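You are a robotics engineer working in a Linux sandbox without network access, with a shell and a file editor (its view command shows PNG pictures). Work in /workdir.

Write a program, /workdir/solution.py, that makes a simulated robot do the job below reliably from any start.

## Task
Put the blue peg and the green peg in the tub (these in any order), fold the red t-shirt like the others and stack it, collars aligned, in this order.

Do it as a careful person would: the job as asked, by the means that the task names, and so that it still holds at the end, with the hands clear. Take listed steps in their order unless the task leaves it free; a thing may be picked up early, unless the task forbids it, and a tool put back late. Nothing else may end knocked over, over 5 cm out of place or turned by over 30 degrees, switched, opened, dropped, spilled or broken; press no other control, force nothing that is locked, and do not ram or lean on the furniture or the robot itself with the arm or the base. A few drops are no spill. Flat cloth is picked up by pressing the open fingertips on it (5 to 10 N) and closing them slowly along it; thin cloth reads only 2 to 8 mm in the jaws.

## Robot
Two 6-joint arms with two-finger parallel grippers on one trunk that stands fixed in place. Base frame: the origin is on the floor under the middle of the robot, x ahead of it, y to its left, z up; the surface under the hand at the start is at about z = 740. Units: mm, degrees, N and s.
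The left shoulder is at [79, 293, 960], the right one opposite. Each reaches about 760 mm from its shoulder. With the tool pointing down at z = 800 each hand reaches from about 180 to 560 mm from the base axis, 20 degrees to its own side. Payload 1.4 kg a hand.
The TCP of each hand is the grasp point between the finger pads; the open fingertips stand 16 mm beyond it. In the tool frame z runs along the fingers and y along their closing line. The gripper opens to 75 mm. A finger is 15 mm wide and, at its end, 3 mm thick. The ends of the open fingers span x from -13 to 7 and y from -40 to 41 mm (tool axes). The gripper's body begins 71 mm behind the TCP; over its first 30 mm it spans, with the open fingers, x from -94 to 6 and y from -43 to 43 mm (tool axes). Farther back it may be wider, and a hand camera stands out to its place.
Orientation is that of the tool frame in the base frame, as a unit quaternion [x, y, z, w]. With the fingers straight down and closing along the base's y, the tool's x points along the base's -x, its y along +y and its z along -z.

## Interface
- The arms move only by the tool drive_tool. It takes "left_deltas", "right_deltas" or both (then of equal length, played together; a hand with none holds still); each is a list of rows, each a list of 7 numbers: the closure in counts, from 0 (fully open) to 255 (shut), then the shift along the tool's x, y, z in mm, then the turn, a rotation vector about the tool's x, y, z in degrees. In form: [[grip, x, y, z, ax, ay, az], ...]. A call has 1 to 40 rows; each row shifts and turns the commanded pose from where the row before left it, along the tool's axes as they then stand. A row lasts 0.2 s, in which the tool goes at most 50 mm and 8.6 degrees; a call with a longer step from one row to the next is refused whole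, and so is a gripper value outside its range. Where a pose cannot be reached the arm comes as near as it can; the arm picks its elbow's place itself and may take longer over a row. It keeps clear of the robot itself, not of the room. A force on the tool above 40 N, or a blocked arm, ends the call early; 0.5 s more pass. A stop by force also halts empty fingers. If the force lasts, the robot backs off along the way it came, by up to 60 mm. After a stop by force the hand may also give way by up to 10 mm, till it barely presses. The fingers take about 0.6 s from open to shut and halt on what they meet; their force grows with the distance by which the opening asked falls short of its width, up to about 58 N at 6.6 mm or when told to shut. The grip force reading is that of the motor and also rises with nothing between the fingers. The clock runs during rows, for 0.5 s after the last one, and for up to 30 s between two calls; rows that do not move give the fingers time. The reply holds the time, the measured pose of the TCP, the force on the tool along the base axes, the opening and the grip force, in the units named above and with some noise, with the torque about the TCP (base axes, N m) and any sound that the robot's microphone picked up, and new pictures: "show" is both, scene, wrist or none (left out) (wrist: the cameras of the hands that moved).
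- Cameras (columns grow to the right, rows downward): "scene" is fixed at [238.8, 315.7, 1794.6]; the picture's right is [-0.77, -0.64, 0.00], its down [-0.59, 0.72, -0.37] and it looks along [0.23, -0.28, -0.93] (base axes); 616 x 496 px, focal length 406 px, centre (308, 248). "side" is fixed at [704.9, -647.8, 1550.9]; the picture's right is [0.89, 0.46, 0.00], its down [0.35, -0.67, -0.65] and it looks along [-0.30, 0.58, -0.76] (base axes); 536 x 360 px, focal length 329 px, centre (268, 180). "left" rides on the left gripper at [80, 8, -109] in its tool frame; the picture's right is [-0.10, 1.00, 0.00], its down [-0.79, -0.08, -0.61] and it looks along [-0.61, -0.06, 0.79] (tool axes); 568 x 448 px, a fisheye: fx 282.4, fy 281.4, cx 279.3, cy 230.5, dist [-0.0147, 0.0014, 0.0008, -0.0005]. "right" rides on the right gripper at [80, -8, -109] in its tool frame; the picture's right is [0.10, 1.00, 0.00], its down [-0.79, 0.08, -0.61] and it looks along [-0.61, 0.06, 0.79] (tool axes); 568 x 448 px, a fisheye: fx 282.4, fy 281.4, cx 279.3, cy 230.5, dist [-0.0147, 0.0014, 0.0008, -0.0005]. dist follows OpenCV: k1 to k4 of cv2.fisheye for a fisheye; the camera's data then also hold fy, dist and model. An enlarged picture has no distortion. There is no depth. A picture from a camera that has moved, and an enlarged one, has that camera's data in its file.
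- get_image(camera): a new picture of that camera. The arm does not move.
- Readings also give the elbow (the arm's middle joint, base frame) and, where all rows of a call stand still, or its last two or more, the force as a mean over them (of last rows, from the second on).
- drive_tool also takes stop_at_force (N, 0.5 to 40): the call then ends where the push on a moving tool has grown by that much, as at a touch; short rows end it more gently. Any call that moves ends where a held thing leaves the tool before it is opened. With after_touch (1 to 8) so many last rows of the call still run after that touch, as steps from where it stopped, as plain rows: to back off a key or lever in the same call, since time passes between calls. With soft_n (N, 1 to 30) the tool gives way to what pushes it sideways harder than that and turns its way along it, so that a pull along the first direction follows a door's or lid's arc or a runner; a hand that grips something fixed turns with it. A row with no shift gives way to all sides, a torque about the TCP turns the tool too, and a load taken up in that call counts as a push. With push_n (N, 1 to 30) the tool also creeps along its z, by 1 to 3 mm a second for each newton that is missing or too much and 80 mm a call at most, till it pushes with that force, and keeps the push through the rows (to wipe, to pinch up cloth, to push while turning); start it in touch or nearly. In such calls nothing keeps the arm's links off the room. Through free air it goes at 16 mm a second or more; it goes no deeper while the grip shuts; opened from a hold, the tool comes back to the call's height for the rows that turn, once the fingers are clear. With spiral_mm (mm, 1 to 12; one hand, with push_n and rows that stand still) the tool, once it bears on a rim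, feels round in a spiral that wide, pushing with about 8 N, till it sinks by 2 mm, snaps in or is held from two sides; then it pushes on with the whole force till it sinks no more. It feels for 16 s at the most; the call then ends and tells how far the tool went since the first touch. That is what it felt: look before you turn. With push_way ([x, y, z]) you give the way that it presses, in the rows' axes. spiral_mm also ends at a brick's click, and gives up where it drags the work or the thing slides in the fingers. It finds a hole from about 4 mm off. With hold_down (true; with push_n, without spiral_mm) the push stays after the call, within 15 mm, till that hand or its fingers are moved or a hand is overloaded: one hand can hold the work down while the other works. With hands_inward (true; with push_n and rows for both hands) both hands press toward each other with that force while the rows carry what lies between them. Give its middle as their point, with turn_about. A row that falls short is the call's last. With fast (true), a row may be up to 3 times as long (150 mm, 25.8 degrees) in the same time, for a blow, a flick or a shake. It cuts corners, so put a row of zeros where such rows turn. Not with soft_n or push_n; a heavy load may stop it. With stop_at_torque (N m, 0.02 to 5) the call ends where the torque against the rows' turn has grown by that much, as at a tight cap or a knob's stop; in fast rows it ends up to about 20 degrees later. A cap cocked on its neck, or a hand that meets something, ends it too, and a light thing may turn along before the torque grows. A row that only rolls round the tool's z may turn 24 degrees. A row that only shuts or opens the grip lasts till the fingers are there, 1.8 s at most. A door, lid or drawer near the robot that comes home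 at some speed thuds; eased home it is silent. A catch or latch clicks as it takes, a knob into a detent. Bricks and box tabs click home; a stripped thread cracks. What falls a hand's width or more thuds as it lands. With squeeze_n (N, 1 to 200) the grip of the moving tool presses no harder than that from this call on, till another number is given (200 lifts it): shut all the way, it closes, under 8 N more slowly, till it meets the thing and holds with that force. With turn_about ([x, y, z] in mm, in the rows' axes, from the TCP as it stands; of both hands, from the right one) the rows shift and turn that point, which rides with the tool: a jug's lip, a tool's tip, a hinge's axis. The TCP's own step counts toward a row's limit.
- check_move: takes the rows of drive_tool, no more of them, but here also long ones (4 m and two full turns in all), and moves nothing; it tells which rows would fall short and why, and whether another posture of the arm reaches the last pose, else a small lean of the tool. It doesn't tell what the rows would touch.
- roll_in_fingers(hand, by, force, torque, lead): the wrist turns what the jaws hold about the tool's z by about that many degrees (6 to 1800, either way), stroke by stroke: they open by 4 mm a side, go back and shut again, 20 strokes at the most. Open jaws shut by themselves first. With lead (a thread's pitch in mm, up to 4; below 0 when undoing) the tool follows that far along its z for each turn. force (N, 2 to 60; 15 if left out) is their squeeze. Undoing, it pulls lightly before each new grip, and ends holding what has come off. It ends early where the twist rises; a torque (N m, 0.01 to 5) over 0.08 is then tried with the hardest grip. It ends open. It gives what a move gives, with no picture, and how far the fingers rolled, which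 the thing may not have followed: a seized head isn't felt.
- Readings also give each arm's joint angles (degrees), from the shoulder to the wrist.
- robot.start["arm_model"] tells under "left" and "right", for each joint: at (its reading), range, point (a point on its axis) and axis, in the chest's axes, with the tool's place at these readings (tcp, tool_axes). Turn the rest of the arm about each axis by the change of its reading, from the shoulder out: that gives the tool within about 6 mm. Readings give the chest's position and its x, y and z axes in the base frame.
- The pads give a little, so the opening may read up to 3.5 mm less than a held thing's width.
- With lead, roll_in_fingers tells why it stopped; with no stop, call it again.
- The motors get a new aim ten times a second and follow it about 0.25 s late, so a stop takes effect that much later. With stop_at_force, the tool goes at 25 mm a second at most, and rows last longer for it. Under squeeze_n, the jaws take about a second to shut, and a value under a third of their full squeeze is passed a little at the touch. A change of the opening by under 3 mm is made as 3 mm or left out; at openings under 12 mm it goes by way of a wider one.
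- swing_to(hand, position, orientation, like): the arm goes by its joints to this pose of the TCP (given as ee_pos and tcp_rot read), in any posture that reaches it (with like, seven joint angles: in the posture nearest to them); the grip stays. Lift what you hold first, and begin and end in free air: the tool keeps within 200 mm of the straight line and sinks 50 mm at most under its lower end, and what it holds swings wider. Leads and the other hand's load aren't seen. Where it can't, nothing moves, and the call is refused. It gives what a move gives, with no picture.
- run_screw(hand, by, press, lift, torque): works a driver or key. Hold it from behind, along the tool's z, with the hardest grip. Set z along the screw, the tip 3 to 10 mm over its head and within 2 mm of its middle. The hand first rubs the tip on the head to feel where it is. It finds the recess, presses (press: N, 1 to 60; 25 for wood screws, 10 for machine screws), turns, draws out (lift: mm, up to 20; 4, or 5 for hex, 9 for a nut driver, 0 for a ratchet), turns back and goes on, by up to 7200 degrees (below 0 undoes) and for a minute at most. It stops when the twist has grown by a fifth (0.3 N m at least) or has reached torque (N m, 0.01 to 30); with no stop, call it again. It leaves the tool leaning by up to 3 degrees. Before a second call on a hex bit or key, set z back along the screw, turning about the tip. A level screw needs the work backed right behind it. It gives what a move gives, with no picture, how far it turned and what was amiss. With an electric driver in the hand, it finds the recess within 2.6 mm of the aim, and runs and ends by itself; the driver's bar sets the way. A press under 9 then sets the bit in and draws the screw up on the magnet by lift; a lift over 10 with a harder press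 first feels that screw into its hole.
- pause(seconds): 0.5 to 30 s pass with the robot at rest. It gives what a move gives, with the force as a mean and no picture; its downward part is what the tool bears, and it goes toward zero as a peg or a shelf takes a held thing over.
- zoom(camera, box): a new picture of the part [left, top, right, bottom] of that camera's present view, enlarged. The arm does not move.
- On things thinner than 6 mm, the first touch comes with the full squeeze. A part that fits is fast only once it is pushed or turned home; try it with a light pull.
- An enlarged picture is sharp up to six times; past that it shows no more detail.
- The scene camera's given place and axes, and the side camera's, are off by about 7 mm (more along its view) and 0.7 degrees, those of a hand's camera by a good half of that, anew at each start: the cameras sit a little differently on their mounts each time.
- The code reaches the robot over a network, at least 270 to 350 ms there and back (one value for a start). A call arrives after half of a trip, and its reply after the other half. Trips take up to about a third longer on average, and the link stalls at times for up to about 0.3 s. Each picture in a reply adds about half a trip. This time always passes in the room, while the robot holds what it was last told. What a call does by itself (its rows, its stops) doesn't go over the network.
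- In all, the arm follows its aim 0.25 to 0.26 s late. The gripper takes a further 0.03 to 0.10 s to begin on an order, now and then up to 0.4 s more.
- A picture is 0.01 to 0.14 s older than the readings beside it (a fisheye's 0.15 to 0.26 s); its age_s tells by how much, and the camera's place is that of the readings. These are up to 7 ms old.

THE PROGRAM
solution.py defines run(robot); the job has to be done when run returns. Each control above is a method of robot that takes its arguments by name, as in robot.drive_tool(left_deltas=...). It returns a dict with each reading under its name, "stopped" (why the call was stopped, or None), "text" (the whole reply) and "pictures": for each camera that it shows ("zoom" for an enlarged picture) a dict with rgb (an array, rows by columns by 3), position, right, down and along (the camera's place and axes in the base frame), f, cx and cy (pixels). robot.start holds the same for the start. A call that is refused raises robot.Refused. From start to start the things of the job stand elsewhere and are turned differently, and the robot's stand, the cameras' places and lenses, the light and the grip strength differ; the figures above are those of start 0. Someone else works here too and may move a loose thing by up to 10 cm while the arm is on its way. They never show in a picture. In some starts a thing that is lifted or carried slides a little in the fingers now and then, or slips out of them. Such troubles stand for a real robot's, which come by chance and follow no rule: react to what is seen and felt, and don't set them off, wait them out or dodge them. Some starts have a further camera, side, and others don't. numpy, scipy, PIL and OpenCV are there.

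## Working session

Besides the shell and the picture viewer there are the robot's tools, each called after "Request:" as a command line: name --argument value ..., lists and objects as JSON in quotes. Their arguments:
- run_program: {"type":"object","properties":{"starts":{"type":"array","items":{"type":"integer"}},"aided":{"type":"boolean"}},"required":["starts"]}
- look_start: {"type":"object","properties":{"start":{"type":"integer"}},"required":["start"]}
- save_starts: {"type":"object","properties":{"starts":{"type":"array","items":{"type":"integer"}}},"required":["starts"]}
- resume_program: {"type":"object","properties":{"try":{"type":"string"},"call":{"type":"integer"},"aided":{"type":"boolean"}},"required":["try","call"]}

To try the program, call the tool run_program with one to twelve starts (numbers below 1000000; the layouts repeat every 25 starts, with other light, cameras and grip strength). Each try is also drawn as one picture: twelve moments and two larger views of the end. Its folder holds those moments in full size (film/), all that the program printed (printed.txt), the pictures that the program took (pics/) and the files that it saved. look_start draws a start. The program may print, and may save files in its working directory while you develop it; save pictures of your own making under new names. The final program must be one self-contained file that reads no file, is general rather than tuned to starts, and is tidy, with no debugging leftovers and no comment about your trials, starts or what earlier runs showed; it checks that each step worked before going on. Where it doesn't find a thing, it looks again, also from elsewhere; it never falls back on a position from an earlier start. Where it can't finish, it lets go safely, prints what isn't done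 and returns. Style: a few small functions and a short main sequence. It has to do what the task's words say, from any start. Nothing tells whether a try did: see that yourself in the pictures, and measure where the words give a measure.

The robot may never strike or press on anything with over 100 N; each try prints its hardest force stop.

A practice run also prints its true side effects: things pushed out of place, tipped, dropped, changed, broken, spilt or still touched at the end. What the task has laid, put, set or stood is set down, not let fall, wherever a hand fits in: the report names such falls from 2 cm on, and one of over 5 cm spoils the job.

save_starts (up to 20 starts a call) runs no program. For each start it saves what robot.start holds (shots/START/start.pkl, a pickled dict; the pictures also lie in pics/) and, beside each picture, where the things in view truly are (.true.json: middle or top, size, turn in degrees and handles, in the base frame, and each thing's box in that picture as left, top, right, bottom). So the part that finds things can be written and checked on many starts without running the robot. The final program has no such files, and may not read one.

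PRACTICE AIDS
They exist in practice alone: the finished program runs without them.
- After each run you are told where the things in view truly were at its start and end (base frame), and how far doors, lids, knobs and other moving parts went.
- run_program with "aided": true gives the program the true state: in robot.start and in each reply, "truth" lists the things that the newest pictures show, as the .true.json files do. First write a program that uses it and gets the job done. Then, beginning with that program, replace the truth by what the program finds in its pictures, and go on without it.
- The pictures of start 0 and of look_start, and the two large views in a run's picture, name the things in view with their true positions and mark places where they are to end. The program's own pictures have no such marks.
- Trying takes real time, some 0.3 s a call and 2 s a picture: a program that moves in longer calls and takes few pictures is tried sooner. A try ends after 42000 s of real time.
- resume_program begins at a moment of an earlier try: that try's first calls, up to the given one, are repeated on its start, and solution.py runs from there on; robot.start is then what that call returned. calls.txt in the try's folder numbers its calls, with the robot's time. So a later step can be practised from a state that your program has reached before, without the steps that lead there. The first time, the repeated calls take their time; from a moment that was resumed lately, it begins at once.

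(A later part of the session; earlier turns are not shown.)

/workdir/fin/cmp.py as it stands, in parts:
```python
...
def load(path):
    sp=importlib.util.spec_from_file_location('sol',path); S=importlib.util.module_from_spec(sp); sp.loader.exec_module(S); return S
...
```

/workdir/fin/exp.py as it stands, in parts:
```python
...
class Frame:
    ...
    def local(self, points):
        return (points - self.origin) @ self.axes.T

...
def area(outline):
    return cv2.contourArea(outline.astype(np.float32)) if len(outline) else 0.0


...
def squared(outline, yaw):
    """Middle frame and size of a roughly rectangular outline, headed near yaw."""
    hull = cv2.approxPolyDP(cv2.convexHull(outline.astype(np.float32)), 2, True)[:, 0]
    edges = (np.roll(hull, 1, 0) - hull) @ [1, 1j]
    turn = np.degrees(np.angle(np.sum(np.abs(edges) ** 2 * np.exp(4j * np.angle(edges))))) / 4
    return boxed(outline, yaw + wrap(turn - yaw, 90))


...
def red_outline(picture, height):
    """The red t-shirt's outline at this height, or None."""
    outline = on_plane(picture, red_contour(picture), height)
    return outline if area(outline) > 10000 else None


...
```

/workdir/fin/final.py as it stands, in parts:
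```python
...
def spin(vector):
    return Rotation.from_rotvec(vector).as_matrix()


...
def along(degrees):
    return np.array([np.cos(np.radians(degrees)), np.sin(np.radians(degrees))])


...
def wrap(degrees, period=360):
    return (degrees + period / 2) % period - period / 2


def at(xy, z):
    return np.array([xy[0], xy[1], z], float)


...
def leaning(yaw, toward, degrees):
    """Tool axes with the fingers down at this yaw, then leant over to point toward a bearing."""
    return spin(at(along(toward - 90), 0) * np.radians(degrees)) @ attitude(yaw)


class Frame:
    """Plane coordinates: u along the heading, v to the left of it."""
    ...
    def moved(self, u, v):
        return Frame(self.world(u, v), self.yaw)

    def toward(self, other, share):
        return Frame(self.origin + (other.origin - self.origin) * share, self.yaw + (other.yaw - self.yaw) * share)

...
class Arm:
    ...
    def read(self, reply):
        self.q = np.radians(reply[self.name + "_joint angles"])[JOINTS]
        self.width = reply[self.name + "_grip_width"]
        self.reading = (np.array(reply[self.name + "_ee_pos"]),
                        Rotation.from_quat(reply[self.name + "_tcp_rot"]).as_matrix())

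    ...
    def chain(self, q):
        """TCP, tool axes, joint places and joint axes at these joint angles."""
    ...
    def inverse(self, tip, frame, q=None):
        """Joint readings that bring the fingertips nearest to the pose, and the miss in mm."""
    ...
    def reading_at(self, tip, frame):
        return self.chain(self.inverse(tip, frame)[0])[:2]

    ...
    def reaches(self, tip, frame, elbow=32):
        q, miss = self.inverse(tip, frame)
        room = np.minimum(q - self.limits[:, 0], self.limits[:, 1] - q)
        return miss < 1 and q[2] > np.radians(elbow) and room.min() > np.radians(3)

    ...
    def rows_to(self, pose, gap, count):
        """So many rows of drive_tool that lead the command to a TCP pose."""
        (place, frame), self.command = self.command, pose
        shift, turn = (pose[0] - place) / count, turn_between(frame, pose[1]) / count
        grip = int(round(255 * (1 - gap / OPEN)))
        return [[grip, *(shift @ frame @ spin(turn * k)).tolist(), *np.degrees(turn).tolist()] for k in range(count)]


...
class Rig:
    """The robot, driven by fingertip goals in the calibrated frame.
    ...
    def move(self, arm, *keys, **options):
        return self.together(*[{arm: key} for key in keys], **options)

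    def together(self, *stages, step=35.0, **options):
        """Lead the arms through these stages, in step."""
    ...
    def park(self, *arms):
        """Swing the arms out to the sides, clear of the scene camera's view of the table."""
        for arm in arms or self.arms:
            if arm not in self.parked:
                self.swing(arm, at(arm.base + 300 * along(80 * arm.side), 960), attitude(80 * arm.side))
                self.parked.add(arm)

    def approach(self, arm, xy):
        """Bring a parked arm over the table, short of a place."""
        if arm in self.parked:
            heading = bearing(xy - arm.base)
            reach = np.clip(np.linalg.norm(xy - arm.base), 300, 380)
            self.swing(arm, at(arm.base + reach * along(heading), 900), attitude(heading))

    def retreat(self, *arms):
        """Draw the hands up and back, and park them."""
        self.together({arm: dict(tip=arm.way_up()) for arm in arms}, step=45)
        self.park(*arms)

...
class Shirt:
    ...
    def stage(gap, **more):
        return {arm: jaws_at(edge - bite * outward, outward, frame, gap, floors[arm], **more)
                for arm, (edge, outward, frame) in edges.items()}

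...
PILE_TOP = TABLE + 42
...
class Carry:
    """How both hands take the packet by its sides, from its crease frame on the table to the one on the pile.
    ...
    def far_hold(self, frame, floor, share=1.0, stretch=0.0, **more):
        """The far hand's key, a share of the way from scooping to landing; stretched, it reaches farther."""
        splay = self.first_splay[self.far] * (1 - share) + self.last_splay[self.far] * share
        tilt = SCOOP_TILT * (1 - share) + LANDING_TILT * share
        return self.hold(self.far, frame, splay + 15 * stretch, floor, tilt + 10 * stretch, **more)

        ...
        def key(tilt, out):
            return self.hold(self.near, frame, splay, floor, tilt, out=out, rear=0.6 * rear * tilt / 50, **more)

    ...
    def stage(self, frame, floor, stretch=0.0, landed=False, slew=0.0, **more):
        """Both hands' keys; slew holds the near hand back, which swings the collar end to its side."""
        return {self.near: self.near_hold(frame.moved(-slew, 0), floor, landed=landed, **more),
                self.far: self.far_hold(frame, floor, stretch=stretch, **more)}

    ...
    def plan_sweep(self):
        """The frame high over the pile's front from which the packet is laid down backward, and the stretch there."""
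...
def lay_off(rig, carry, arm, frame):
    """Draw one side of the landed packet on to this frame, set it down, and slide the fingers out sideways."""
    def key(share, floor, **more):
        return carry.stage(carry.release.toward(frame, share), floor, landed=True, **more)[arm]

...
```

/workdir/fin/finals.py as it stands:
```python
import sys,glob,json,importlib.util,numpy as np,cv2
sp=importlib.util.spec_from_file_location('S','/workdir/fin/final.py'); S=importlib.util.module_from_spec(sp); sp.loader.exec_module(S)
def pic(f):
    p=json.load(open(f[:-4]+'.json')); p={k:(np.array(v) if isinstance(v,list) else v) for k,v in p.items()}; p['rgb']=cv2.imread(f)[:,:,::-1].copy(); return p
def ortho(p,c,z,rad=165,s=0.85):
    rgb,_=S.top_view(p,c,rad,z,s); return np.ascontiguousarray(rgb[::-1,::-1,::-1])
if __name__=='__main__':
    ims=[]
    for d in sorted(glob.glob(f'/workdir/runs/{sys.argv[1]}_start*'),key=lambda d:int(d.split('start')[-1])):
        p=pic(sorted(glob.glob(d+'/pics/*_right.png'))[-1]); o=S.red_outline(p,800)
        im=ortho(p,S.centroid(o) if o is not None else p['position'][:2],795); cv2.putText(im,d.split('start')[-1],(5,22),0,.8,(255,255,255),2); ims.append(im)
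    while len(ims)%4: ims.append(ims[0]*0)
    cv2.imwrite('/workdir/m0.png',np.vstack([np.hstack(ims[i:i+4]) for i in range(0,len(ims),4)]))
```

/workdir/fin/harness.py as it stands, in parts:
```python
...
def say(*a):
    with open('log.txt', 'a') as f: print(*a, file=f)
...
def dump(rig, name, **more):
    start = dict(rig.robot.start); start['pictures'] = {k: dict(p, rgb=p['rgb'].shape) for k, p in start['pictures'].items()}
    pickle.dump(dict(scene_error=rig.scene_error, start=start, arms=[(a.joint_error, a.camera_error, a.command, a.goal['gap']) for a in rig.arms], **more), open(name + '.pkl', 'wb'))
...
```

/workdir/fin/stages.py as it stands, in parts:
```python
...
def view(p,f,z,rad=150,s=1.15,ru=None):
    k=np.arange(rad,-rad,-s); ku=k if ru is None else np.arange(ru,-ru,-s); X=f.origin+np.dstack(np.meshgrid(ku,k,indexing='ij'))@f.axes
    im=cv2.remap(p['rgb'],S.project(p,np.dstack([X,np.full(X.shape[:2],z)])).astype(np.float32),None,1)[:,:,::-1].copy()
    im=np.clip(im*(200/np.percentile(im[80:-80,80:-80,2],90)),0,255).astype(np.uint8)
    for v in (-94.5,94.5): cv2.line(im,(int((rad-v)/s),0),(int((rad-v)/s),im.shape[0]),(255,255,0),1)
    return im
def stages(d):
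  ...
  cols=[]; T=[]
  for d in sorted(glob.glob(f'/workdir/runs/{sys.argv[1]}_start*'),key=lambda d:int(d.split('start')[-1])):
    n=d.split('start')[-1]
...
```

View /workdir/m0.png

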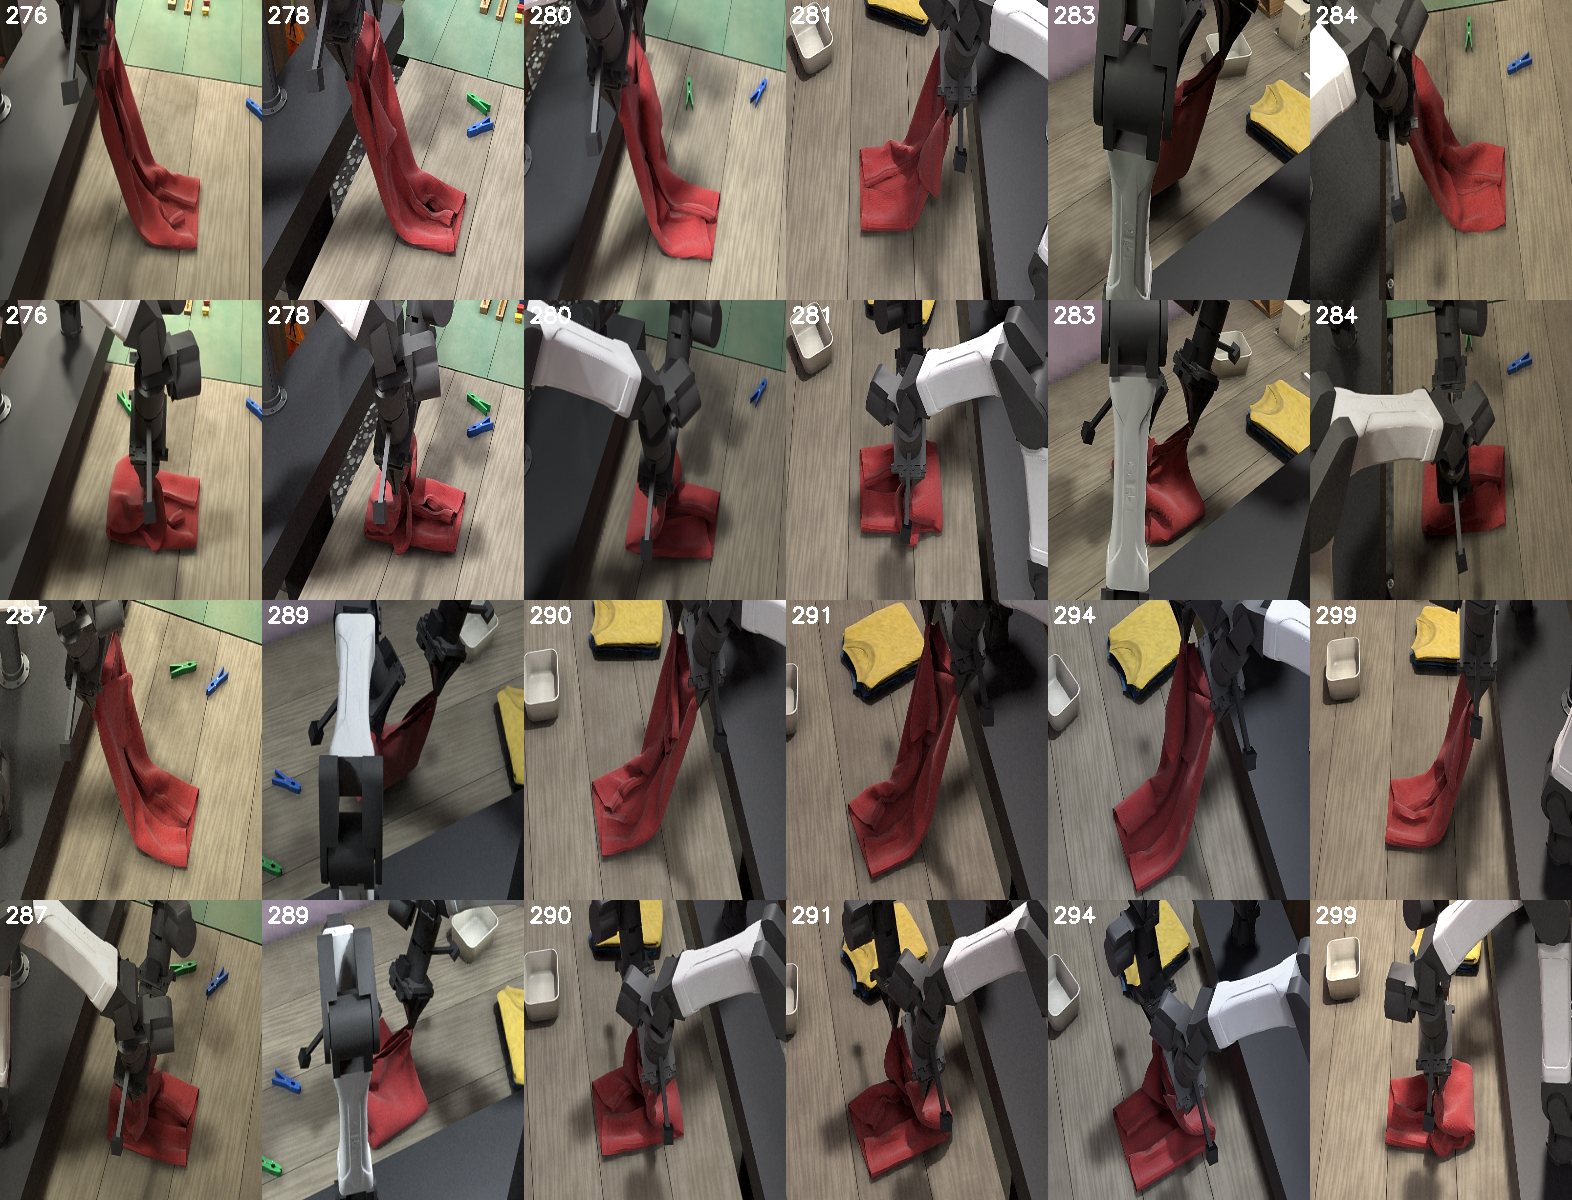

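```bash
cd /workdir/fin && cat > cmp2.py <<'E'
import sys,glob,numpy as np,cv2
from stages import *
def pk(d):
    zs=[pic(f) for f in sorted(glob.glob(d+'/pics/*_zoom.png'))]; out=[]; st=None
    for p in zs:
        o=S.red_outline(p,750)
        if o is None: continue
        fr,size=S.squared(o,0)
        if size[0]>420 and size[1]<200 and st is None: st=fr,size
        if st and 190<size[0]<280 and 150<size[1]<240 and fr.origin[1]>-150 and len(o)>0 and S.area(o)>30000: out.append((st[0].local(o),p,fr))
    return st,out
for n in (276,278,280,281,283,284,287,289,290,291,294,299):
    line=[]
    for r in sys.argv[1:]:
        try:
            st,out=pk(f'/workdir/runs/{r}_start{n}'); h=st[1][0]/2
            line.append(f'{r}: '+' '.join(str(np.array([o[:,0].min()+h,o[:,0].max()+h])) for o,_,_ in (out[0],out[-1]))+f' n={len(out)}')
        except Exception as e: line.append(str(e))
    print(n,*line,sep='   ')
E
python3 cmp2.py 034 035; grep -c brush ../runs/035*/log.txt | sed 's/.*start//'; grep -B3 -A4 "TEXT" ../runs/035_start278/log.txt | cut -c1-300; for n in 281 290; do grep -E "carry_over|lay_off|scoop" ../runs/035_start$n/log.txt | cut -c1-150; done
```

```text
276   034: [ 52. 265.] [ 70. 311.] n=6   035: [ 48. 260.] [ 77. 297.] n=8
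278   034: [ 66. 294.] [ 65. 295.] n=5   035: [ 64. 279.] [ 63. 279.] n=7
280   034: [ -2. 266.] [ 74. 312.] n=6   035: [  7. 252.] [ 64. 279.] n=8
281   034: [ 62. 298.] [ 62. 299.] n=5   035: [ 59. 275.] [ 58. 275.] n=5
283   034: [ 72. 312.] [ 71. 313.] n=5   035: [ 69. 288.] [ 68. 290.] n=5
284   034: [ 58. 285.] [ 57. 286.] n=5   035: [ 63. 298.] [ 62. 299.] n=5
287   034: [ 61. 294.] [ 60. 295.] n=5   035: [ 73. 285.] [ 72. 287.] n=7
289   034: [ 60. 294.] [ 59. 295.] n=5   035: [ 69. 278.] [ 68. 278.] n=7
290   034: [ 70. 310.] [ 68. 312.] n=5   035: [ 75. 293.] [ 74. 295.] n=5
291   034: [ 13. 254.] [ 63. 320.] n=6   035: [ 22. 254.] [ 71. 290.] n=9
294   034: [ 61. 289.] [ 61. 290.] n=5   035: [ 66. 281.] [ 65. 282.] n=5
299   034: [ 60. 296.] [ 60. 296.] n=5   035: [ 37. 261.] [ 69. 279.] n=10
276/log.txt:0
278/log.txt:1
280/log.txt:1
281/log.txt:0
283/log.txt:0
284/log.txt:0
287/log.txt:1
289/log.txt:1
290/log.txt:0
291/log.txt:1
294/log.txt:0
299/log.txt:2
 254.8 carry_over l goal [ 314. -362.  812.] off [ 2. -0.  2.] rot [ 1.  0. -1.] F [ 4. -8. -5.] w 8.0 q [ 63.  75.  67. -37.  75.  93.] 
 256.6 lay_off l goal [ 314. -362.  810.] off [ 2. -1.  2.] rot [ 1. -0. -0.] F [ 4. -9. -4.] w 8.0 q [ 64.  73.  68. -37.  78.  84.] 
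 258.8 lay_off l goal [ 315. -288.  823.] off [  1. -74. -15.] rot [ 0. -0. -0.] F [ 2. -2. -0.] w 7.0 q [ 64.  74.  68. -37.  79.  84.] 
TEXT ["stopped in row 6 (right hand): the force on the tool changed by as much as was asked; the commanded pose now lies on the row's line, as far along as the tool got"]
 262.6 let_go_safely r goal [ 348. -446.  750.] off [-8. 11. 44.] rot [-3.  1.  2.] F [ 1. -2.  4.] w 9.4 q [-37.  49.  84.  72.  63. -37.] stopped in row 6 (right hand): the force on the tool changed by as much as was asked; the commanded pose now lies on the row's line, as far along as the tool go
 264.5 let_go_safely l goal [ 316. -361.  808.] off [ 0. -2.  6.] rot [ 1.  0. -0.] F [0. 1. 0.] w 33.9 q [ 64.  74.  68. -38.  79.  84.] 
 265.6 let_go_safely l goal [ 316. -361.  828.] off [ 1.  1. -4.] rot [ 0. -0. -0.] F [ 4. -7. -5.] w 33.9 q [ 64.  71.  70. -36.  79.  84.] 
 266.9 let_go_safely l goal [ 316. -361.  885.] off [ 2. -2. 15.] rot [2. 0. 0.] F [ 2. -4. -1.] w 33.9 q [ 64.  62.  72. -30.  79.  84.] 
 220.9 scoop_up l goal [343. 124. 856.] off [-2.  1. -2.] rot [-0. -0. -0.] F [1. 2. 2.] w 49.9 q [  2.  17. 154. -37.  35.  52.] 
 220.9 scoop_up r goal [347. -95. 856.] off [-2. -0. -2.] rot [ 0. -0.  1.] F [ 1. -0.  3.] w 49.4 q [  8.  19. 152. -40.  40.  60.] 
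 226.9 scoop_up l goal [373.  64. 767.] off [1. 1. 4.] rot [ 0. -0.  0.] F [-0.  2.  5.] w 49.9 q [ 13.  48. 144. -66.  44.  64.] 
 226.9 scoop_up r goal [374. -33. 766.] off [4. 0. 5.] rot [-1. -0. -1.] F [-3. -2.  4.] w 49.4 q [ 18.  49. 140. -66.  48.  69.] 
 229.8 scoop_up l goal [369.  71. 749.] off [ 6. -2.  7.] rot [ 1. -1.  1.] F [-0.  0.  4.] w 6.2 q [ 12.  53. 142. -71.  43.  63.] 
 229.8 scoop_up r goal [371. -41. 748.] off [4. 3. 5.] rot [-1. -0. -1.] F [0. 1. 5.] w 7.5 q [ 18.  54. 139. -70.  48.  69.] 
 238.4 carry_over r goal [ 428. -473.  937.] off [ 3.  3. -0.] rot [-2. -0.  0.] F [-7.  5. -3.] w 7.2 q [-27.  42.  53.  85.  90.  20.] 
 238.4 carry_over l goal [ 460. -372.  945.] off [-4. -0. -4.] rot [-1.  0.  0.] F [-8. 12.  2.] w 6.2 q [ 55.  81.  35. -19.  82. 114.] 
 245.6 carry_over r goal [ 304. -508.  810.] off [-5.  3. -1.] rot [0. 1. 1.] F [ 1. -5. -2.] w 7.2 q [-62.  49.  91.  67.  46. -23.] 
 245.6 carry_over l goal [ 339. -405.  812.] off [-1. -1.  4.] rot [ 0.  1. -1.] F [ 4. -9. -2.] w 6.2 q [ 62.  89.  34. -17.  75.  96.] 
 247.3 lay_off l goal [ 339. -405.  810.] off [-0. -2.  5.] rot [ 1.  0. -0.] F [  6. -10.  -4.] w 6.2 q [ 63.  88.  36. -18.  78.  87.] 
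 251.9 lay_off l goal [ 339. -331.  820.] off [-2. -2. -6.] rot [-1.  0. -0.] F [ 3. -7. -5.] w 25.4 q [ 59.  69.  76. -37.  75.  86.] 
 253.4 lay_off r goal [ 304. -508.  808.] off [-3.  3. -1.] rot [0. 1. 1.] F [ 1. -6. -2.] w 7.2 q [-62.  46.  95.  62.  45. -24.] 
 258.1 lay_off r goal [ 308. -580.  822.] off [-2.  6.  0.] rot [-1.  1.  1.] F [ 1. -5. -1.] w 25.7 q [-60.  31. 102.  42.  61. -18.] 
 211.3 scoop_up l goal [353.  48. 856.] off [ -9.   4. -11.] rot [-3.  1. -1.] F [2. 1. 3.] w 50.2 q [ 19.  21. 153. -49.  52.  67.] 
 211.3 scoop_up r goal [ 367. -155.  856.] off [-7. -1. -7.] rot [2. 1. 2.] F [-0. -1.  2.] w 51.7 q [ -4.  21. 140. -12.  30.  36.] 
 217.1 scoop_up l goal [386. -11. 766.] off [3. 2. 4.] rot [ 1. -0. -0.] F [-2.  3.  3.] w 50.2 q [ 27.  51. 136. -70.  59.  74.] 
 217.1 scoop_up r goal [391. -92. 765.] off [3. 0. 4.] rot [-1.  0. -0.] F [-2. -2.  4.] w 51.7 q [  7.  47. 135. -52.  36.  55.] 
 219.9 scoop_up l goal [382.  -4. 748.] off [ 4. -2.  6.] rot [ 1. -0.  0.] F [-0. -0.  5.] w 8.4 q [ 26.  55. 136. -75.  59.  74.] 
 219.9 scoop_up r goal [ 388. -100.  746.] off [2. 2. 4.] rot [-1.  0. -1.] F [-1.  1.  3.] w 11.0 q [  6.  51. 135. -55.  36.  52.] 
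 227.8 carry_over r goal [ 410. -488.  939.] off [0. 2. 2.] rot [-2.  0.  0.] F [-8.  4. -4.] w 10.6 q [-33.  43.  52.  85.  78.   6.] 
 227.8 carry_over l goal [ 428. -399.  945.] off [-4. -2. -5.] rot [-1.  1.  0.] F [-6. 10.  2.] w 8.0 q [ 61.  82.  31. -18.  95. 115.] 
 233.4 carry_over r goal [ 296. -517.  810.] off [-5.  2. -1.] rot [-0.  1.  1.] F [ 2. -5. -1.] w 10.6 q [-60.  51.  84.  70.  51. -30.] 
 233.4 carry_over l goal [ 315. -426.  812.] off [ 2. -2. 11.] rot [ 1.  1. -1.] F [ 4. -5. -2.] w 8.0 q [ 67.  90.  32. -18.  87.  98.] 
 235.1 lay_off l goal [ 315. -426.  810.] off [ 1. -1.  2.] rot [ 1.  0. -0.] F [  5. -10.  -4.] w 8.0 q [ 68.  90.  32. -18.  90.  89.] 
 239.4 lay_off l goal [ 316. -352.  823.] off [-2.  1. -5.] rot [-0.  0.  0.] F [ 2. -6. -4.] w 25.8 q [ 65.  68.  77. -40.  87.  88.] 
 241.0 lay_off r goal [ 296. -517.  807.] off [-2.  2.  1.] rot [-1.  0.  1.] F [ 1. -5. -1.] w 10.6 q [-59.  44.  92.  60.  53. -26.] 
 245.7 lay_off r goal [ 300. -588.  819.] off [-1.  5.  1.] rot [-2.  1.  1.] F [ 2. -5. -0.] w 25.8 q [-56.  30. 101.  40.  70. -21.] 
```

```bash
cd /workdir/fin && cat > packets.py <<'E'
import sys,glob,numpy as np,cv2
from stages import *
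ims=[]
for d in sorted(glob.glob(f'/workdir/runs/{sys.argv[1]}_start*'),key=lambda d:int(d.split('start')[-1])):
    strip,pk=stages(d); im=view(pk,S.squared(S.red_outline(pk,756),0)[0],756,rad=150,s=0.77); cv2.putText(im,d.split('start')[-1],(5,22),0,.8,(255,255,255),2); ims.append(im)
while len(ims)%4: ims.append(ims[0]*0)
cv2.imwrite('/workdir/m0.png',np.vstack([np.hstack(ims[i:i+4]) for i in range(0,len(ims),4)]))
E
python3 packets.py 035
```

```text
(no output)
```

View /workdir/m0.png

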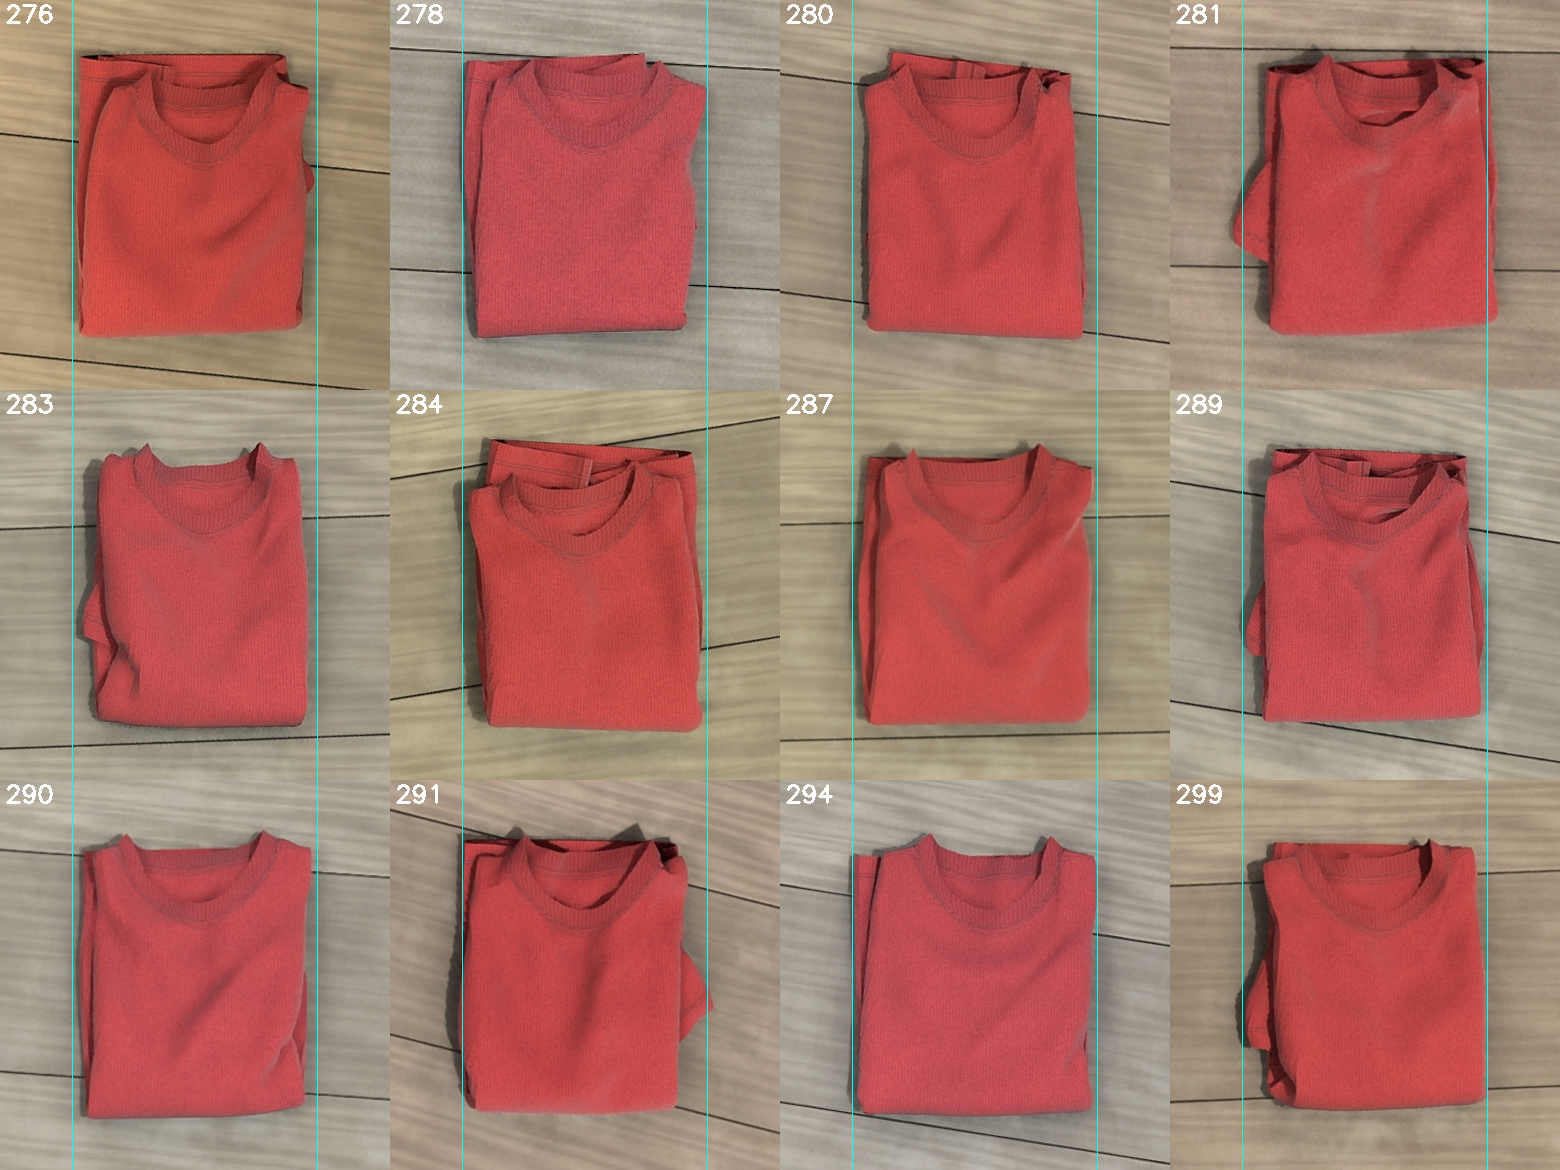

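```bash
cd /workdir/fin && grep -E "carry_over|lay_off" ../runs/035_start278/log.txt | cut -c1-150 && python3 - <<'E'
import pickle,base64,numpy as np
st=pickle.load(open('/workdir/runs/035_start278/folded.pkl','rb'))
body='''
def brief(t): return ' | '.join(l for l in t.split('\\n') if not l.startswith(('time_s', 'left_', 'right_', 'chest', 'left joints', 'right joints')))[:420]
def run(robot):
    rig = Rig(robot); rig.cameras = {}
    for a, e in zip(rig.arms, ERR): a.joint_error = np.array(e)
    rig.park()
    class P: pass
    packet = P(); packet.frame, packet.width = Frame([290, -28], 4), WIDTH
    carry = Carry(rig, packet, Frame([355, -392], 19).moved(-105, -4), 20)
    say(carry.u, carry.release.origin, carry.last_splay.values())
    for arm in rig.arms: rig.approach(arm, np.array([400, 150 * arm.side]))
    over, stretch = carry.plan_sweep()
    try:
        rig.together(carry.stage(carry.packet, carry.high - 45, share=0), *[carry.stage(carry.packet.toward(over, s), carry.high, stretch * s ** 3, share=s, rear=25 * s) for s in (.25, .5, .75, 1)])
        rig.together(carry.stage(carry.release, PILE_TOP + 35, rear=25), carry.stage(carry.release, PILE_TOP + 20, landed=True))
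    except Trouble as t: print(t)
    arm = carry.far
    for du, dv, dz, gap in ((0, 0, 6, 0), (0, 0, 6, 26), (0, 0, -6, 26), (-10, 0, 6, 26), (0, -10, 6, 26), (-25, 0, 6, 26), (0, -25, 6, 26)):
        keep = arm.command; key = carry.far_hold(carry.release.moved(du, dv), PILE_TOP + dz, gap=float(gap))
        rows = arm.rows_to(arm.reading_at(key['tip'], key['frame']), gap, 4); arm.command = keep
        print(du, dv, dz, gap, key['tip'], brief(robot.check_move(left_deltas=rows)['text']))
    _t = Rig.take
    def take(self, r):
        if brief(r['text']): print('TEXT', brief(r['text']))
        return _t(self, r)
    Rig.take = take
    try: lay_off(rig, carry, arm, carry.release)
    except Trouble as t: print(t)
'''
open('/workdir/solution.py','w').write(open('final.py').read()+open('harness.py').read()+f'WIDTH=172\nERR={[a[0].tolist() for a in st["arms"]]}\n'+body)
E
```

```text
 249.5 carry_over r goal [ 445. -406.  937.] off [-1.  8.  1.] rot [-2.  0.  0.] F [-9.  4. -3.] w 9.4 q [-14.  41.  55.  86.  88. -11.] 
 249.5 carry_over l goal [ 413. -325.  945.] off [-0.  2. -1.] rot [-0.  0.  1.] F [-6.  7. -0.] w 8.0 q [ 51.  65.  56. -16.  60. 104.] 
 254.8 carry_over r goal [ 348. -446.  808.] off [-6.  7.  1.] rot [-1.  2.  1.] F [ 4. -1. -2.] w 9.4 q [-36.  48.  83.  74.  65. -37.] 
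 254.8 carry_over l goal [ 314. -362.  812.] off [ 2. -0.  2.] rot [ 1.  0. -1.] F [ 4. -8. -5.] w 8.0 q [ 63.  75.  67. -37.  75.  93.] 
 256.6 lay_off l goal [ 314. -362.  810.] off [ 2. -1.  2.] rot [ 1. -0. -0.] F [ 4. -9. -4.] w 8.0 q [ 64.  73.  68. -37.  78.  84.] 
 258.8 lay_off l goal [ 315. -288.  823.] off [  1. -74. -15.] rot [ 0. -0. -0.] F [ 2. -2. -0.] w 7.0 q [ 64.  74.  68. -37.  79.  84.] 
```

Request:
run_program --starts '[278]' --aided true

```text
start 278: the program ran to its end; ended at 26 s after 15 calls; force stops 0; side effects: none; picture: runs/036_start278/film.png
truly, at the start (base frame, mm): blue peg middle [470.0, 269.0, 747.0], turned -137.0 degrees; peg tub top [647.0, -342.0, 744.0], turned -73.0 degrees; green peg middle [444.0, 348.0, 747.0], turned 159.0 degrees; red t-shirt middle [440.0, -22.0, 742.0], its own corners (two of the hem, then the upper outer ends) [[661.0, 158.0, 742.0], [681.0, -174.0, 742.0], [341.0, -281.0, 743.0], [309.0, 222.0, 743.0]], the middle of its top edge [238.0, -35.0, 742.0], 100% lying open; black key stem middle [370.0, 795.0, 764.0], turned -90.0 degrees; brass contact rail middle [435.0, 777.0, 755.0], turned -90.0 degrees; black key stem middle [370.0, 830.0, 764.0], turned -90.0 degrees; folded yellow t-shirt middle [355.0, -392.0, 771.0], turned -70.0 degrees; black key stem middle [370.0, 865.0, 764.0], turned -90.0 degrees; folded blue t-shirt middle [368.0, -393.0, 750.0], turned -73.0 degrees; black key stem middle [370.0, 900.0, 764.0], turned -90.0 degrees
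truly, at the end (base frame, mm): blue peg middle [470.0, 269.0, 747.0], turned -137.0 degrees; peg tub top [647.0, -342.0, 744.0], turned -73.0 degrees; green peg middle [444.0, 348.0, 747.0], turned 159.0 degrees; red t-shirt middle [440.0, -22.0, 742.0], its own corners (two of the hem, then the upper outer ends) [[661.0, 158.0, 742.0], [681.0, -174.0, 742.0], [341.0, -281.0, 743.0], [309.0, 222.0, 743.0]], the middle of its top edge [238.0, -35.0, 742.0], 100% lying open; folded yellow t-shirt middle [353.0, -390.0, 771.0], turned -71.0 degrees; folded blue t-shirt middle [368.0, -392.0, 750.0], turned -73.0 degrees; white test plug middle [430.0, -640.0, 746.0], turned -90.0 degrees; white test lead middle [312.0, -664.0, 743.0]; white test plug middle [430.0, -688.0, 746.0], turned -90.0 degrees; red test plug middle [430.0, -742.0, 746.0], turned -90.0 degrees; tub middle [647.0, -342.0, 765.0], turned -73.0 degrees
0 0 6 0 [ 312. -361.  796.] every row is in reach
0 0 6 26 [ 313. -363.  803.] every row is in reach
0 0 -6 26 [ 313. -363.  791.] every row is in reach
-10 0 6 26 [ 303. -366.  803.] left hand would fall short: row 4 (row 4: the arm would meet the robot's body; short by 7.0 mm and 1.0 degrees; no clear posture reaches the last pose from here; it does with the tool turned by [-10.0, 1.0, -11.0] degrees about the base axes)
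0 -10 6 26 [ 316. -372.  803.] every row is in reach
-25 0 6 26 [ 289. -371.  803.] left hand would fall short: row 2, 3, 4 (row 2: the arm would meet the robot's body; short by 9.0 mm and 1.0 degrees; no clear posture reaches the last pose from here; it does with the tool turned by [-10.0, 1.0, -11.0] degrees about the base axes)
0 -25 6 26 [ 321. -386.  803.] every row is in reach
```

```bash
cd /workdir/fin && cp v2/final.py ../solution.py; cut -c1-200 ../runs/036_start278/log.txt
```

```text
75 [ 257. -430.] dict_values([-5, -25])
  15.1 run r goal [ 442. -409.  937.] off [-0.  2.  0.] rot [-0. -0. -0.] F [-9.  3. -2.] w 0.0 q [-15.  40.  57.  84.  90. -10.] 
  15.1 run l goal [ 412. -326.  945.] off [-1. -0.  2.] rot [-0.  0.  0.] F [-6.  8.  1.] w 0.0 q [ 51.  67.  53. -14.  58. 104.] 
  18.1 run r goal [ 344. -446.  807.] off [-4.  3. -0.] rot [-0.  1.  0.] F [ 4. -4. -2.] w 0.0 q [-38.  46.  86.  71.  62. -40.] 
  18.1 run l goal [ 312. -361.  810.] off [ -0.   2. -11.] rot [-2.  0. -2.] F [ 4. -7. -4.] w 0.0 q [ 63.  74.  68. -35.  76.  85.] 
  22.3 lay_off l goal [ 312. -361.  810.] off [ 2.  2. -7.] rot [-1. -0.  0.] F [ 4. -7. -4.] w 0.0 q [ 63.  74.  68. -36.  77.  83.] 
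  26.2 lay_off l goal [ 313. -287.  832.] off [-1. -1. -5.] rot [-0.  0. -1.] F [ 3. -6. -4.] w 25.5 q [ 59.  60.  95. -48.  73.  83.] 
```

```bash
cd /workdir/fin && python3 - <<'E'
body='''
import re
def brief(t): return ' | '.join(l for l in t.split('\\n') if not l.startswith(('time_s', 'left_', 'right_', 'chest', 'left joints', 'right joints')))[:420]
def run(robot):
    rig = Rig(robot); rig.cameras = {}; rig.park(); out = []
    for arm, ys, outs, tilts in ((rig.left, (-200, -250, -300, -350, -400), (55, 70, 85, 100, 115), (74,)), (rig.right, (-300, -380, -450, -520), (-135, -120, -105, -90), (50, 30))):
        rig.approach(arm, np.array([420, -100 if arm.side > 0 else -400]))
        def frame(o, tilt, rear=0): return spin(at(along(o), 0) * np.radians(rear * arm.side)) @ leaning(wrap(o + 90, 180), o + 180, tilt)
        rig.move(arm, dict(tip=np.array([400., -250 if arm.side > 0 else -400, 900]), frame=frame(85 if arm.side > 0 else -105, tilts[0]), gap=26.0))
        for y, o, tilt, (z, rear) in product(ys, outs, tilts, ((795, 0), (820, 25 if arm.side > 0 else 15))):
            xs = [x for x in range(370, 178, -5) if arm.reaches(np.array([x, y, z], float), frame(o, tilt, rear), elbow=24)]
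            if not xs: continue
            keep, rows = arm.command, []
            for x in xs: rows += arm.rows_to(arm.reading_at(np.array([x, y, z], float), frame(o, tilt, rear)), 26.0, 1)
            arm.command = keep
            try: text = brief(robot.check_move(**{arm.name + '_deltas': rows})['text'])
            except robot.Refused as e: text = str(e)
            out.append((arm.name, y, o, tilt, z, rear, xs, text))
        rig.retreat(arm)
    pickle.dump(out, open('map.pkl', 'wb'))
'''
open('/workdir/solution.py','w').write(open('final.py').read()+open('harness.py').read()+body)
E
```

```text
(no output)
```

Request:
run_program --starts '[278]' --aided true

```text
start 278: the program ran to its end; ended at 76 s after 116 calls; force stops 0; side effects: none; picture: runs/037_start278/film.png
truly, at the start (base frame, mm): blue peg middle [470.0, 269.0, 747.0], turned -137.0 degrees; peg tub top [647.0, -342.0, 744.0], turned -73.0 degrees; green peg middle [444.0, 348.0, 747.0], turned 159.0 degrees; red t-shirt middle [440.0, -22.0, 742.0], its own corners (two of the hem, then the upper outer ends) [[661.0, 158.0, 742.0], [681.0, -174.0, 742.0], [341.0, -281.0, 743.0], [309.0, 222.0, 743.0]], the middle of its top edge [238.0, -35.0, 742.0], 100% lying open; black key stem middle [370.0, 795.0, 764.0], turned -90.0 degrees; brass contact rail middle [435.0, 777.0, 755.0], turned -90.0 degrees; black key stem middle [370.0, 830.0, 764.0], turned -90.0 degrees; folded yellow t-shirt middle [355.0, -392.0, 771.0], turned -70.0 degrees; black key stem middle [370.0, 865.0, 764.0], turned -90.0 degrees; folded blue t-shirt middle [368.0, -393.0, 750.0], turned -73.0 degrees; black key stem middle [370.0, 900.0, 764.0], turned -90.0 degrees
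truly, at the end (base frame, mm): blue peg middle [470.0, 269.0, 747.0], turned -137.0 degrees; peg tub top [647.0, -342.0, 744.0], turned -73.0 degrees; green peg middle [444.0, 348.0, 747.0], turned 159.0 degrees; red t-shirt middle [440.0, -22.0, 742.0], its own corners (two of the hem, then the upper outer ends) [[661.0, 158.0, 742.0], [681.0, -174.0, 742.0], [341.0, -281.0, 743.0], [309.0, 222.0, 743.0]], the middle of its top edge [238.0, -35.0, 742.0], 100% lying open; white test lead middle [312.0, -664.0, 743.0]; red test lead middle [312.0, -766.0, 743.0]; black key stem middle [370.0, 795.0, 764.0], turned -90.0 degrees; folded yellow t-shirt middle [355.0, -392.0, 771.0], turned -70.0 degrees; white test plug middle [430.0, -640.0, 746.0], turned -90.0 degrees; folded blue t-shirt middle [368.0, -393.0, 750.0], turned -73.0 degrees; black key stem middle [370.0, 830.0, 764.0], turned -90.0 degrees; white test plug middle [430.0, -688.0, 746.0], turned -90.0 degrees; red test plug middle [430.0, -742.0, 746.0], turned -90.0 degrees; black key stem middle [370.0, 865.0, 764.0], turned -90.0 degrees; brass contact rail middle [435.0, 777.0, 755.0], turned -90.0 degrees; red test plug middle [430.0, -790.0, 746.0], turned -90.0 degrees
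```

```bash
cd /workdir/fin && cp v2/final.py ../solution.py; cat > bodymap.py <<'E'
import pickle,re,numpy as np,lay
from finals import S
np.set_printoptions(precision=0,suppress=True,linewidth=200)
g=lay.rig(3); A={a.name:a for a in g.arms}
for name,y,o,tilt,z,rear,xs,text in pickle.load(open('/workdir/runs/037_start278/map.pkl','rb')):
    arm=A[name]; m=re.search(r'\(row (\d+): ([^;]*);',text)
    x=xs[int(m[1])-1] if m else xs[-1]
    R=S.spin(S.at(S.along(o),0)*np.radians(rear*arm.side))@S.leaning(S.wrap(o+90,180),o+180,tilt)
    q=arm.inverse(np.array([x,y,z],float),R)[0]; tcp,ax,pts,_=arm.chain(q)
    print(name[0],y,o,tilt,z,'x',x,(m[2][-12:] if m else 'ok'),'cam',tcp+ax@S.HAND_CAMERA,'wrist',pts[4],'elbow',pts[2])
E
python3 bodymap.py | grep -v " ok " ; python3 bodymap.py | grep -c " ok "
```

```text
l -200 70 74 795 x 210 robot's body cam [176. -60. 829.] wrist [322. -65. 880.] elbow [ 202.  102. 1100.]
l -200 85 74 795 x 250 robot's body cam [181. -73. 829.] wrist [318. -41. 882.] elbow [ 206.  107. 1103.]
l -200 100 74 795 x 280 robot's body cam [180. -96. 829.] wrist [300. -29. 883.] elbow [ 201.  106. 1105.]
l -200 100 74 820 x 210 robot's body cam [132. -92. 885.] wrist [245. -26. 885.] elbow [ 176.   95. 1113.]
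l -200 115 74 795 x 305 robot's body cam [ 182. -125.  829.] wrist [277. -32. 883.] elbow [ 191.  100. 1107.]
l -200 115 74 820 x 260 robot's body cam [ 157. -116.  885.] wrist [246. -24. 885.] elbow [ 178.   95. 1112.]
l -250 70 74 795 x 210 robot's body cam [ 176. -110.  829.] wrist [ 320. -114.  881.] elbow [ 196.   84. 1079.]
l -250 85 74 795 x 250 robot's body cam [ 181. -123.  829.] wrist [316. -91. 882.] elbow [ 198.   89. 1086.]
l -250 100 74 795 x 280 robot's body cam [ 180. -146.  829.] wrist [299. -80. 883.] elbow [ 193.   89. 1091.]
l -250 100 74 820 x 205 robot's body cam [ 127. -142.  885.] wrist [239. -76. 885.] elbow [ 164.   81. 1102.]
l -250 115 74 795 x 305 robot's body cam [ 182. -175.  829.] wrist [276. -82. 883.] elbow [ 182.   84. 1093.]
l -250 115 74 820 x 255 robot's body cam [ 152. -166.  885.] wrist [240. -74. 885.] elbow [ 166.   81. 1101.]
l -300 70 74 795 x 210 robot's body cam [ 176. -160.  829.] wrist [ 319. -164.  881.] elbow [ 190.   66. 1051.]
l -300 85 74 795 x 250 robot's body cam [ 181. -173.  829.] wrist [ 316. -140.  882.] elbow [ 192.   72. 1062.]
l -300 100 74 795 x 280 robot's body cam [ 180. -195.  829.] wrist [ 298. -130.  883.] elbow [ 186.   73. 1070.]
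l -300 100 74 820 x 205 robot's body cam [ 127. -192.  885.] wrist [ 239. -126.  885.] elbow [ 158.   67. 1084.]
l -300 115 74 795 x 305 robot's body cam [ 182. -225.  829.] wrist [ 276. -132.  883.] elbow [ 175.   69. 1073.]
l -300 115 74 820 x 250 robot's body cam [ 147. -216.  885.] wrist [ 235. -124.  885.] elbow [ 156.   66. 1085.]
l -350 70 74 795 x 210 robot's body cam [ 176. -210.  829.] wrist [ 318. -214.  882.] elbow [ 185.   51. 1010.]
l -350 85 74 795 x 250 robot's body cam [ 181. -223.  829.] wrist [ 315. -190.  883.] elbow [ 187.   56. 1029.]
l -350 100 74 795 x 280 robot's body cam [ 180. -246.  829.] wrist [ 298. -180.  883.] elbow [ 180.   57. 1041.]
l -350 100 74 820 x 200 robot's body cam [ 122. -242.  885.] wrist [ 233. -176.  885.] elbow [ 150.   52. 1060.]
l -350 115 74 795 x 305 robot's body cam [ 182. -275.  829.] wrist [ 275. -182.  883.] elbow [ 170.   54. 1046.]
l -400 70 74 795 x 185 robot's body cam [ 151. -260.  829.] wrist [ 292. -263.  882.] elbow [168.  38. 940.]
l -400 85 74 795 x 250 robot's body cam [ 181. -273.  829.] wrist [ 314. -240.  883.] elbow [181.  43. 970.]
l -400 100 74 795 x 280 robot's body cam [ 180. -296.  829.] wrist [ 297. -230.  883.] elbow [175.  43. 995.]
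l -400 100 74 820 x 205 robot's body cam [ 127. -292.  885.] wrist [ 238. -226.  885.] elbow [ 148.   38. 1023.]
l -400 115 74 795 x 305 robot's body cam [ 182. -325.  829.] wrist [ 275. -233.  883.] elbow [ 165.   40. 1002.]
r -300 -135 50 795 x 295 robot's body cam [ 171. -311.  875.] wrist [ 258. -454.  918.] elbow [ 134. -357. 1214.]
r -300 -135 50 820 x 235 robot's body cam [ 127. -328.  918.] wrist [ 212. -479.  908.] elbow [ 125. -376. 1212.]
r -300 -135 30 795 x 225 robot's body cam [ 124. -288.  903.] wrist [ 223. -419.  956.] elbow [  58. -299. 1223.]
r -300 -135 30 820 x 225 robot's body cam [ 146. -309.  945.] wrist [ 250. -447.  954.] elbow [  98. -329. 1223.]
r -300 -120 50 795 x 285 robot's body cam [ 168. -343.  875.] wrist [ 285. -466.  907.] elbow [ 159. -373. 1203.]
r -300 -120 50 820 x 205 robot's body cam [ 108. -355.  918.] wrist [ 220. -482.  900.] elbow [ 142. -393. 1203.]
r -300 -120 30 795 x 220 robot's body cam [ 119. -314.  903.] wrist [ 245. -423.  952.] elbow [  83. -315. 1224.]
r -300 -120 30 820 x 210 robot's body cam [ 136. -329.  945.] wrist [ 268. -442.  949.] elbow [ 116. -338. 1220.]
r -300 -105 50 795 x 215 robot's body cam [ 113. -372.  875.] wrist [ 247. -470.  893.] elbow [ 158. -389. 1199.]
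r -300 -105 50 820 x 180 robot's body cam [ 101. -378.  918.] wrist [ 236. -475.  896.] elbow [ 158. -398. 1196.]
r -300 -105 30 795 x 190 robot's body cam [  97. -340.  903.] wrist [ 241. -421.  946.] elbow [  90. -320. 1224.]
r -300 -105 30 820 x 185 robot's body cam [ 121. -348.  945.] wrist [ 273. -428.  946.] elbow [ 124. -338. 1218.]
r -300 -90 50 795 x 245 robot's body cam [ 165. -396.  875.] wrist [ 318. -457.  891.] elbow [ 199. -385. 1182.]
r -380 -135 50 795 x 295 robot's body cam [ 171. -391.  875.] wrist [ 252. -541.  907.] elbow [ 147. -409. 1196.]
r -380 -135 50 820 x 215 robot's body cam [ 107. -408.  918.] wrist [ 182. -560.  900.] elbow [ 124. -436. 1190.]
r -380 -135 30 795 x 215 robot's body cam [ 114. -368.  903.] wrist [ 204. -508.  949.] elbow [  94. -350. 1221.]
r -380 -135 30 820 x 200 robot's body cam [ 121. -389.  945.] wrist [ 215. -534.  947.] elbow [ 113. -380. 1213.]
r -380 -120 50 795 x 285 robot's body cam [ 168. -423.  875.] wrist [ 277. -551.  898.] elbow [ 169. -426. 1180.]
r -380 -120 50 820 x 195 robot's body cam [  98. -435.  918.] wrist [ 202. -564.  896.] elbow [ 139. -447. 1179.]
r -380 -120 30 795 x 195 robot's body cam [  94. -394.  903.] wrist [ 210. -512.  944.] elbow [ 104. -363. 1218.]
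r -380 -120 30 820 x 185 robot's body cam [ 111. -409.  945.] wrist [ 233. -529.  944.] elbow [ 125. -386. 1209.]
r -380 -105 50 795 x 180 robot's body cam [  78. -452.  875.] wrist [ 201. -553.  887.] elbow [ 142. -447. 1179.]
r -380 -105 30 795 x 180 robot's body cam [  87. -420.  903.] wrist [ 222. -509.  940.] elbow [ 114. -370. 1215.]
r -520 -90 30 820 x 255 he shoulder) cam [ 206. -582.  945.] wrist [ 361. -636.  940.] elbow [ 211. -468. 1125.]
54
```

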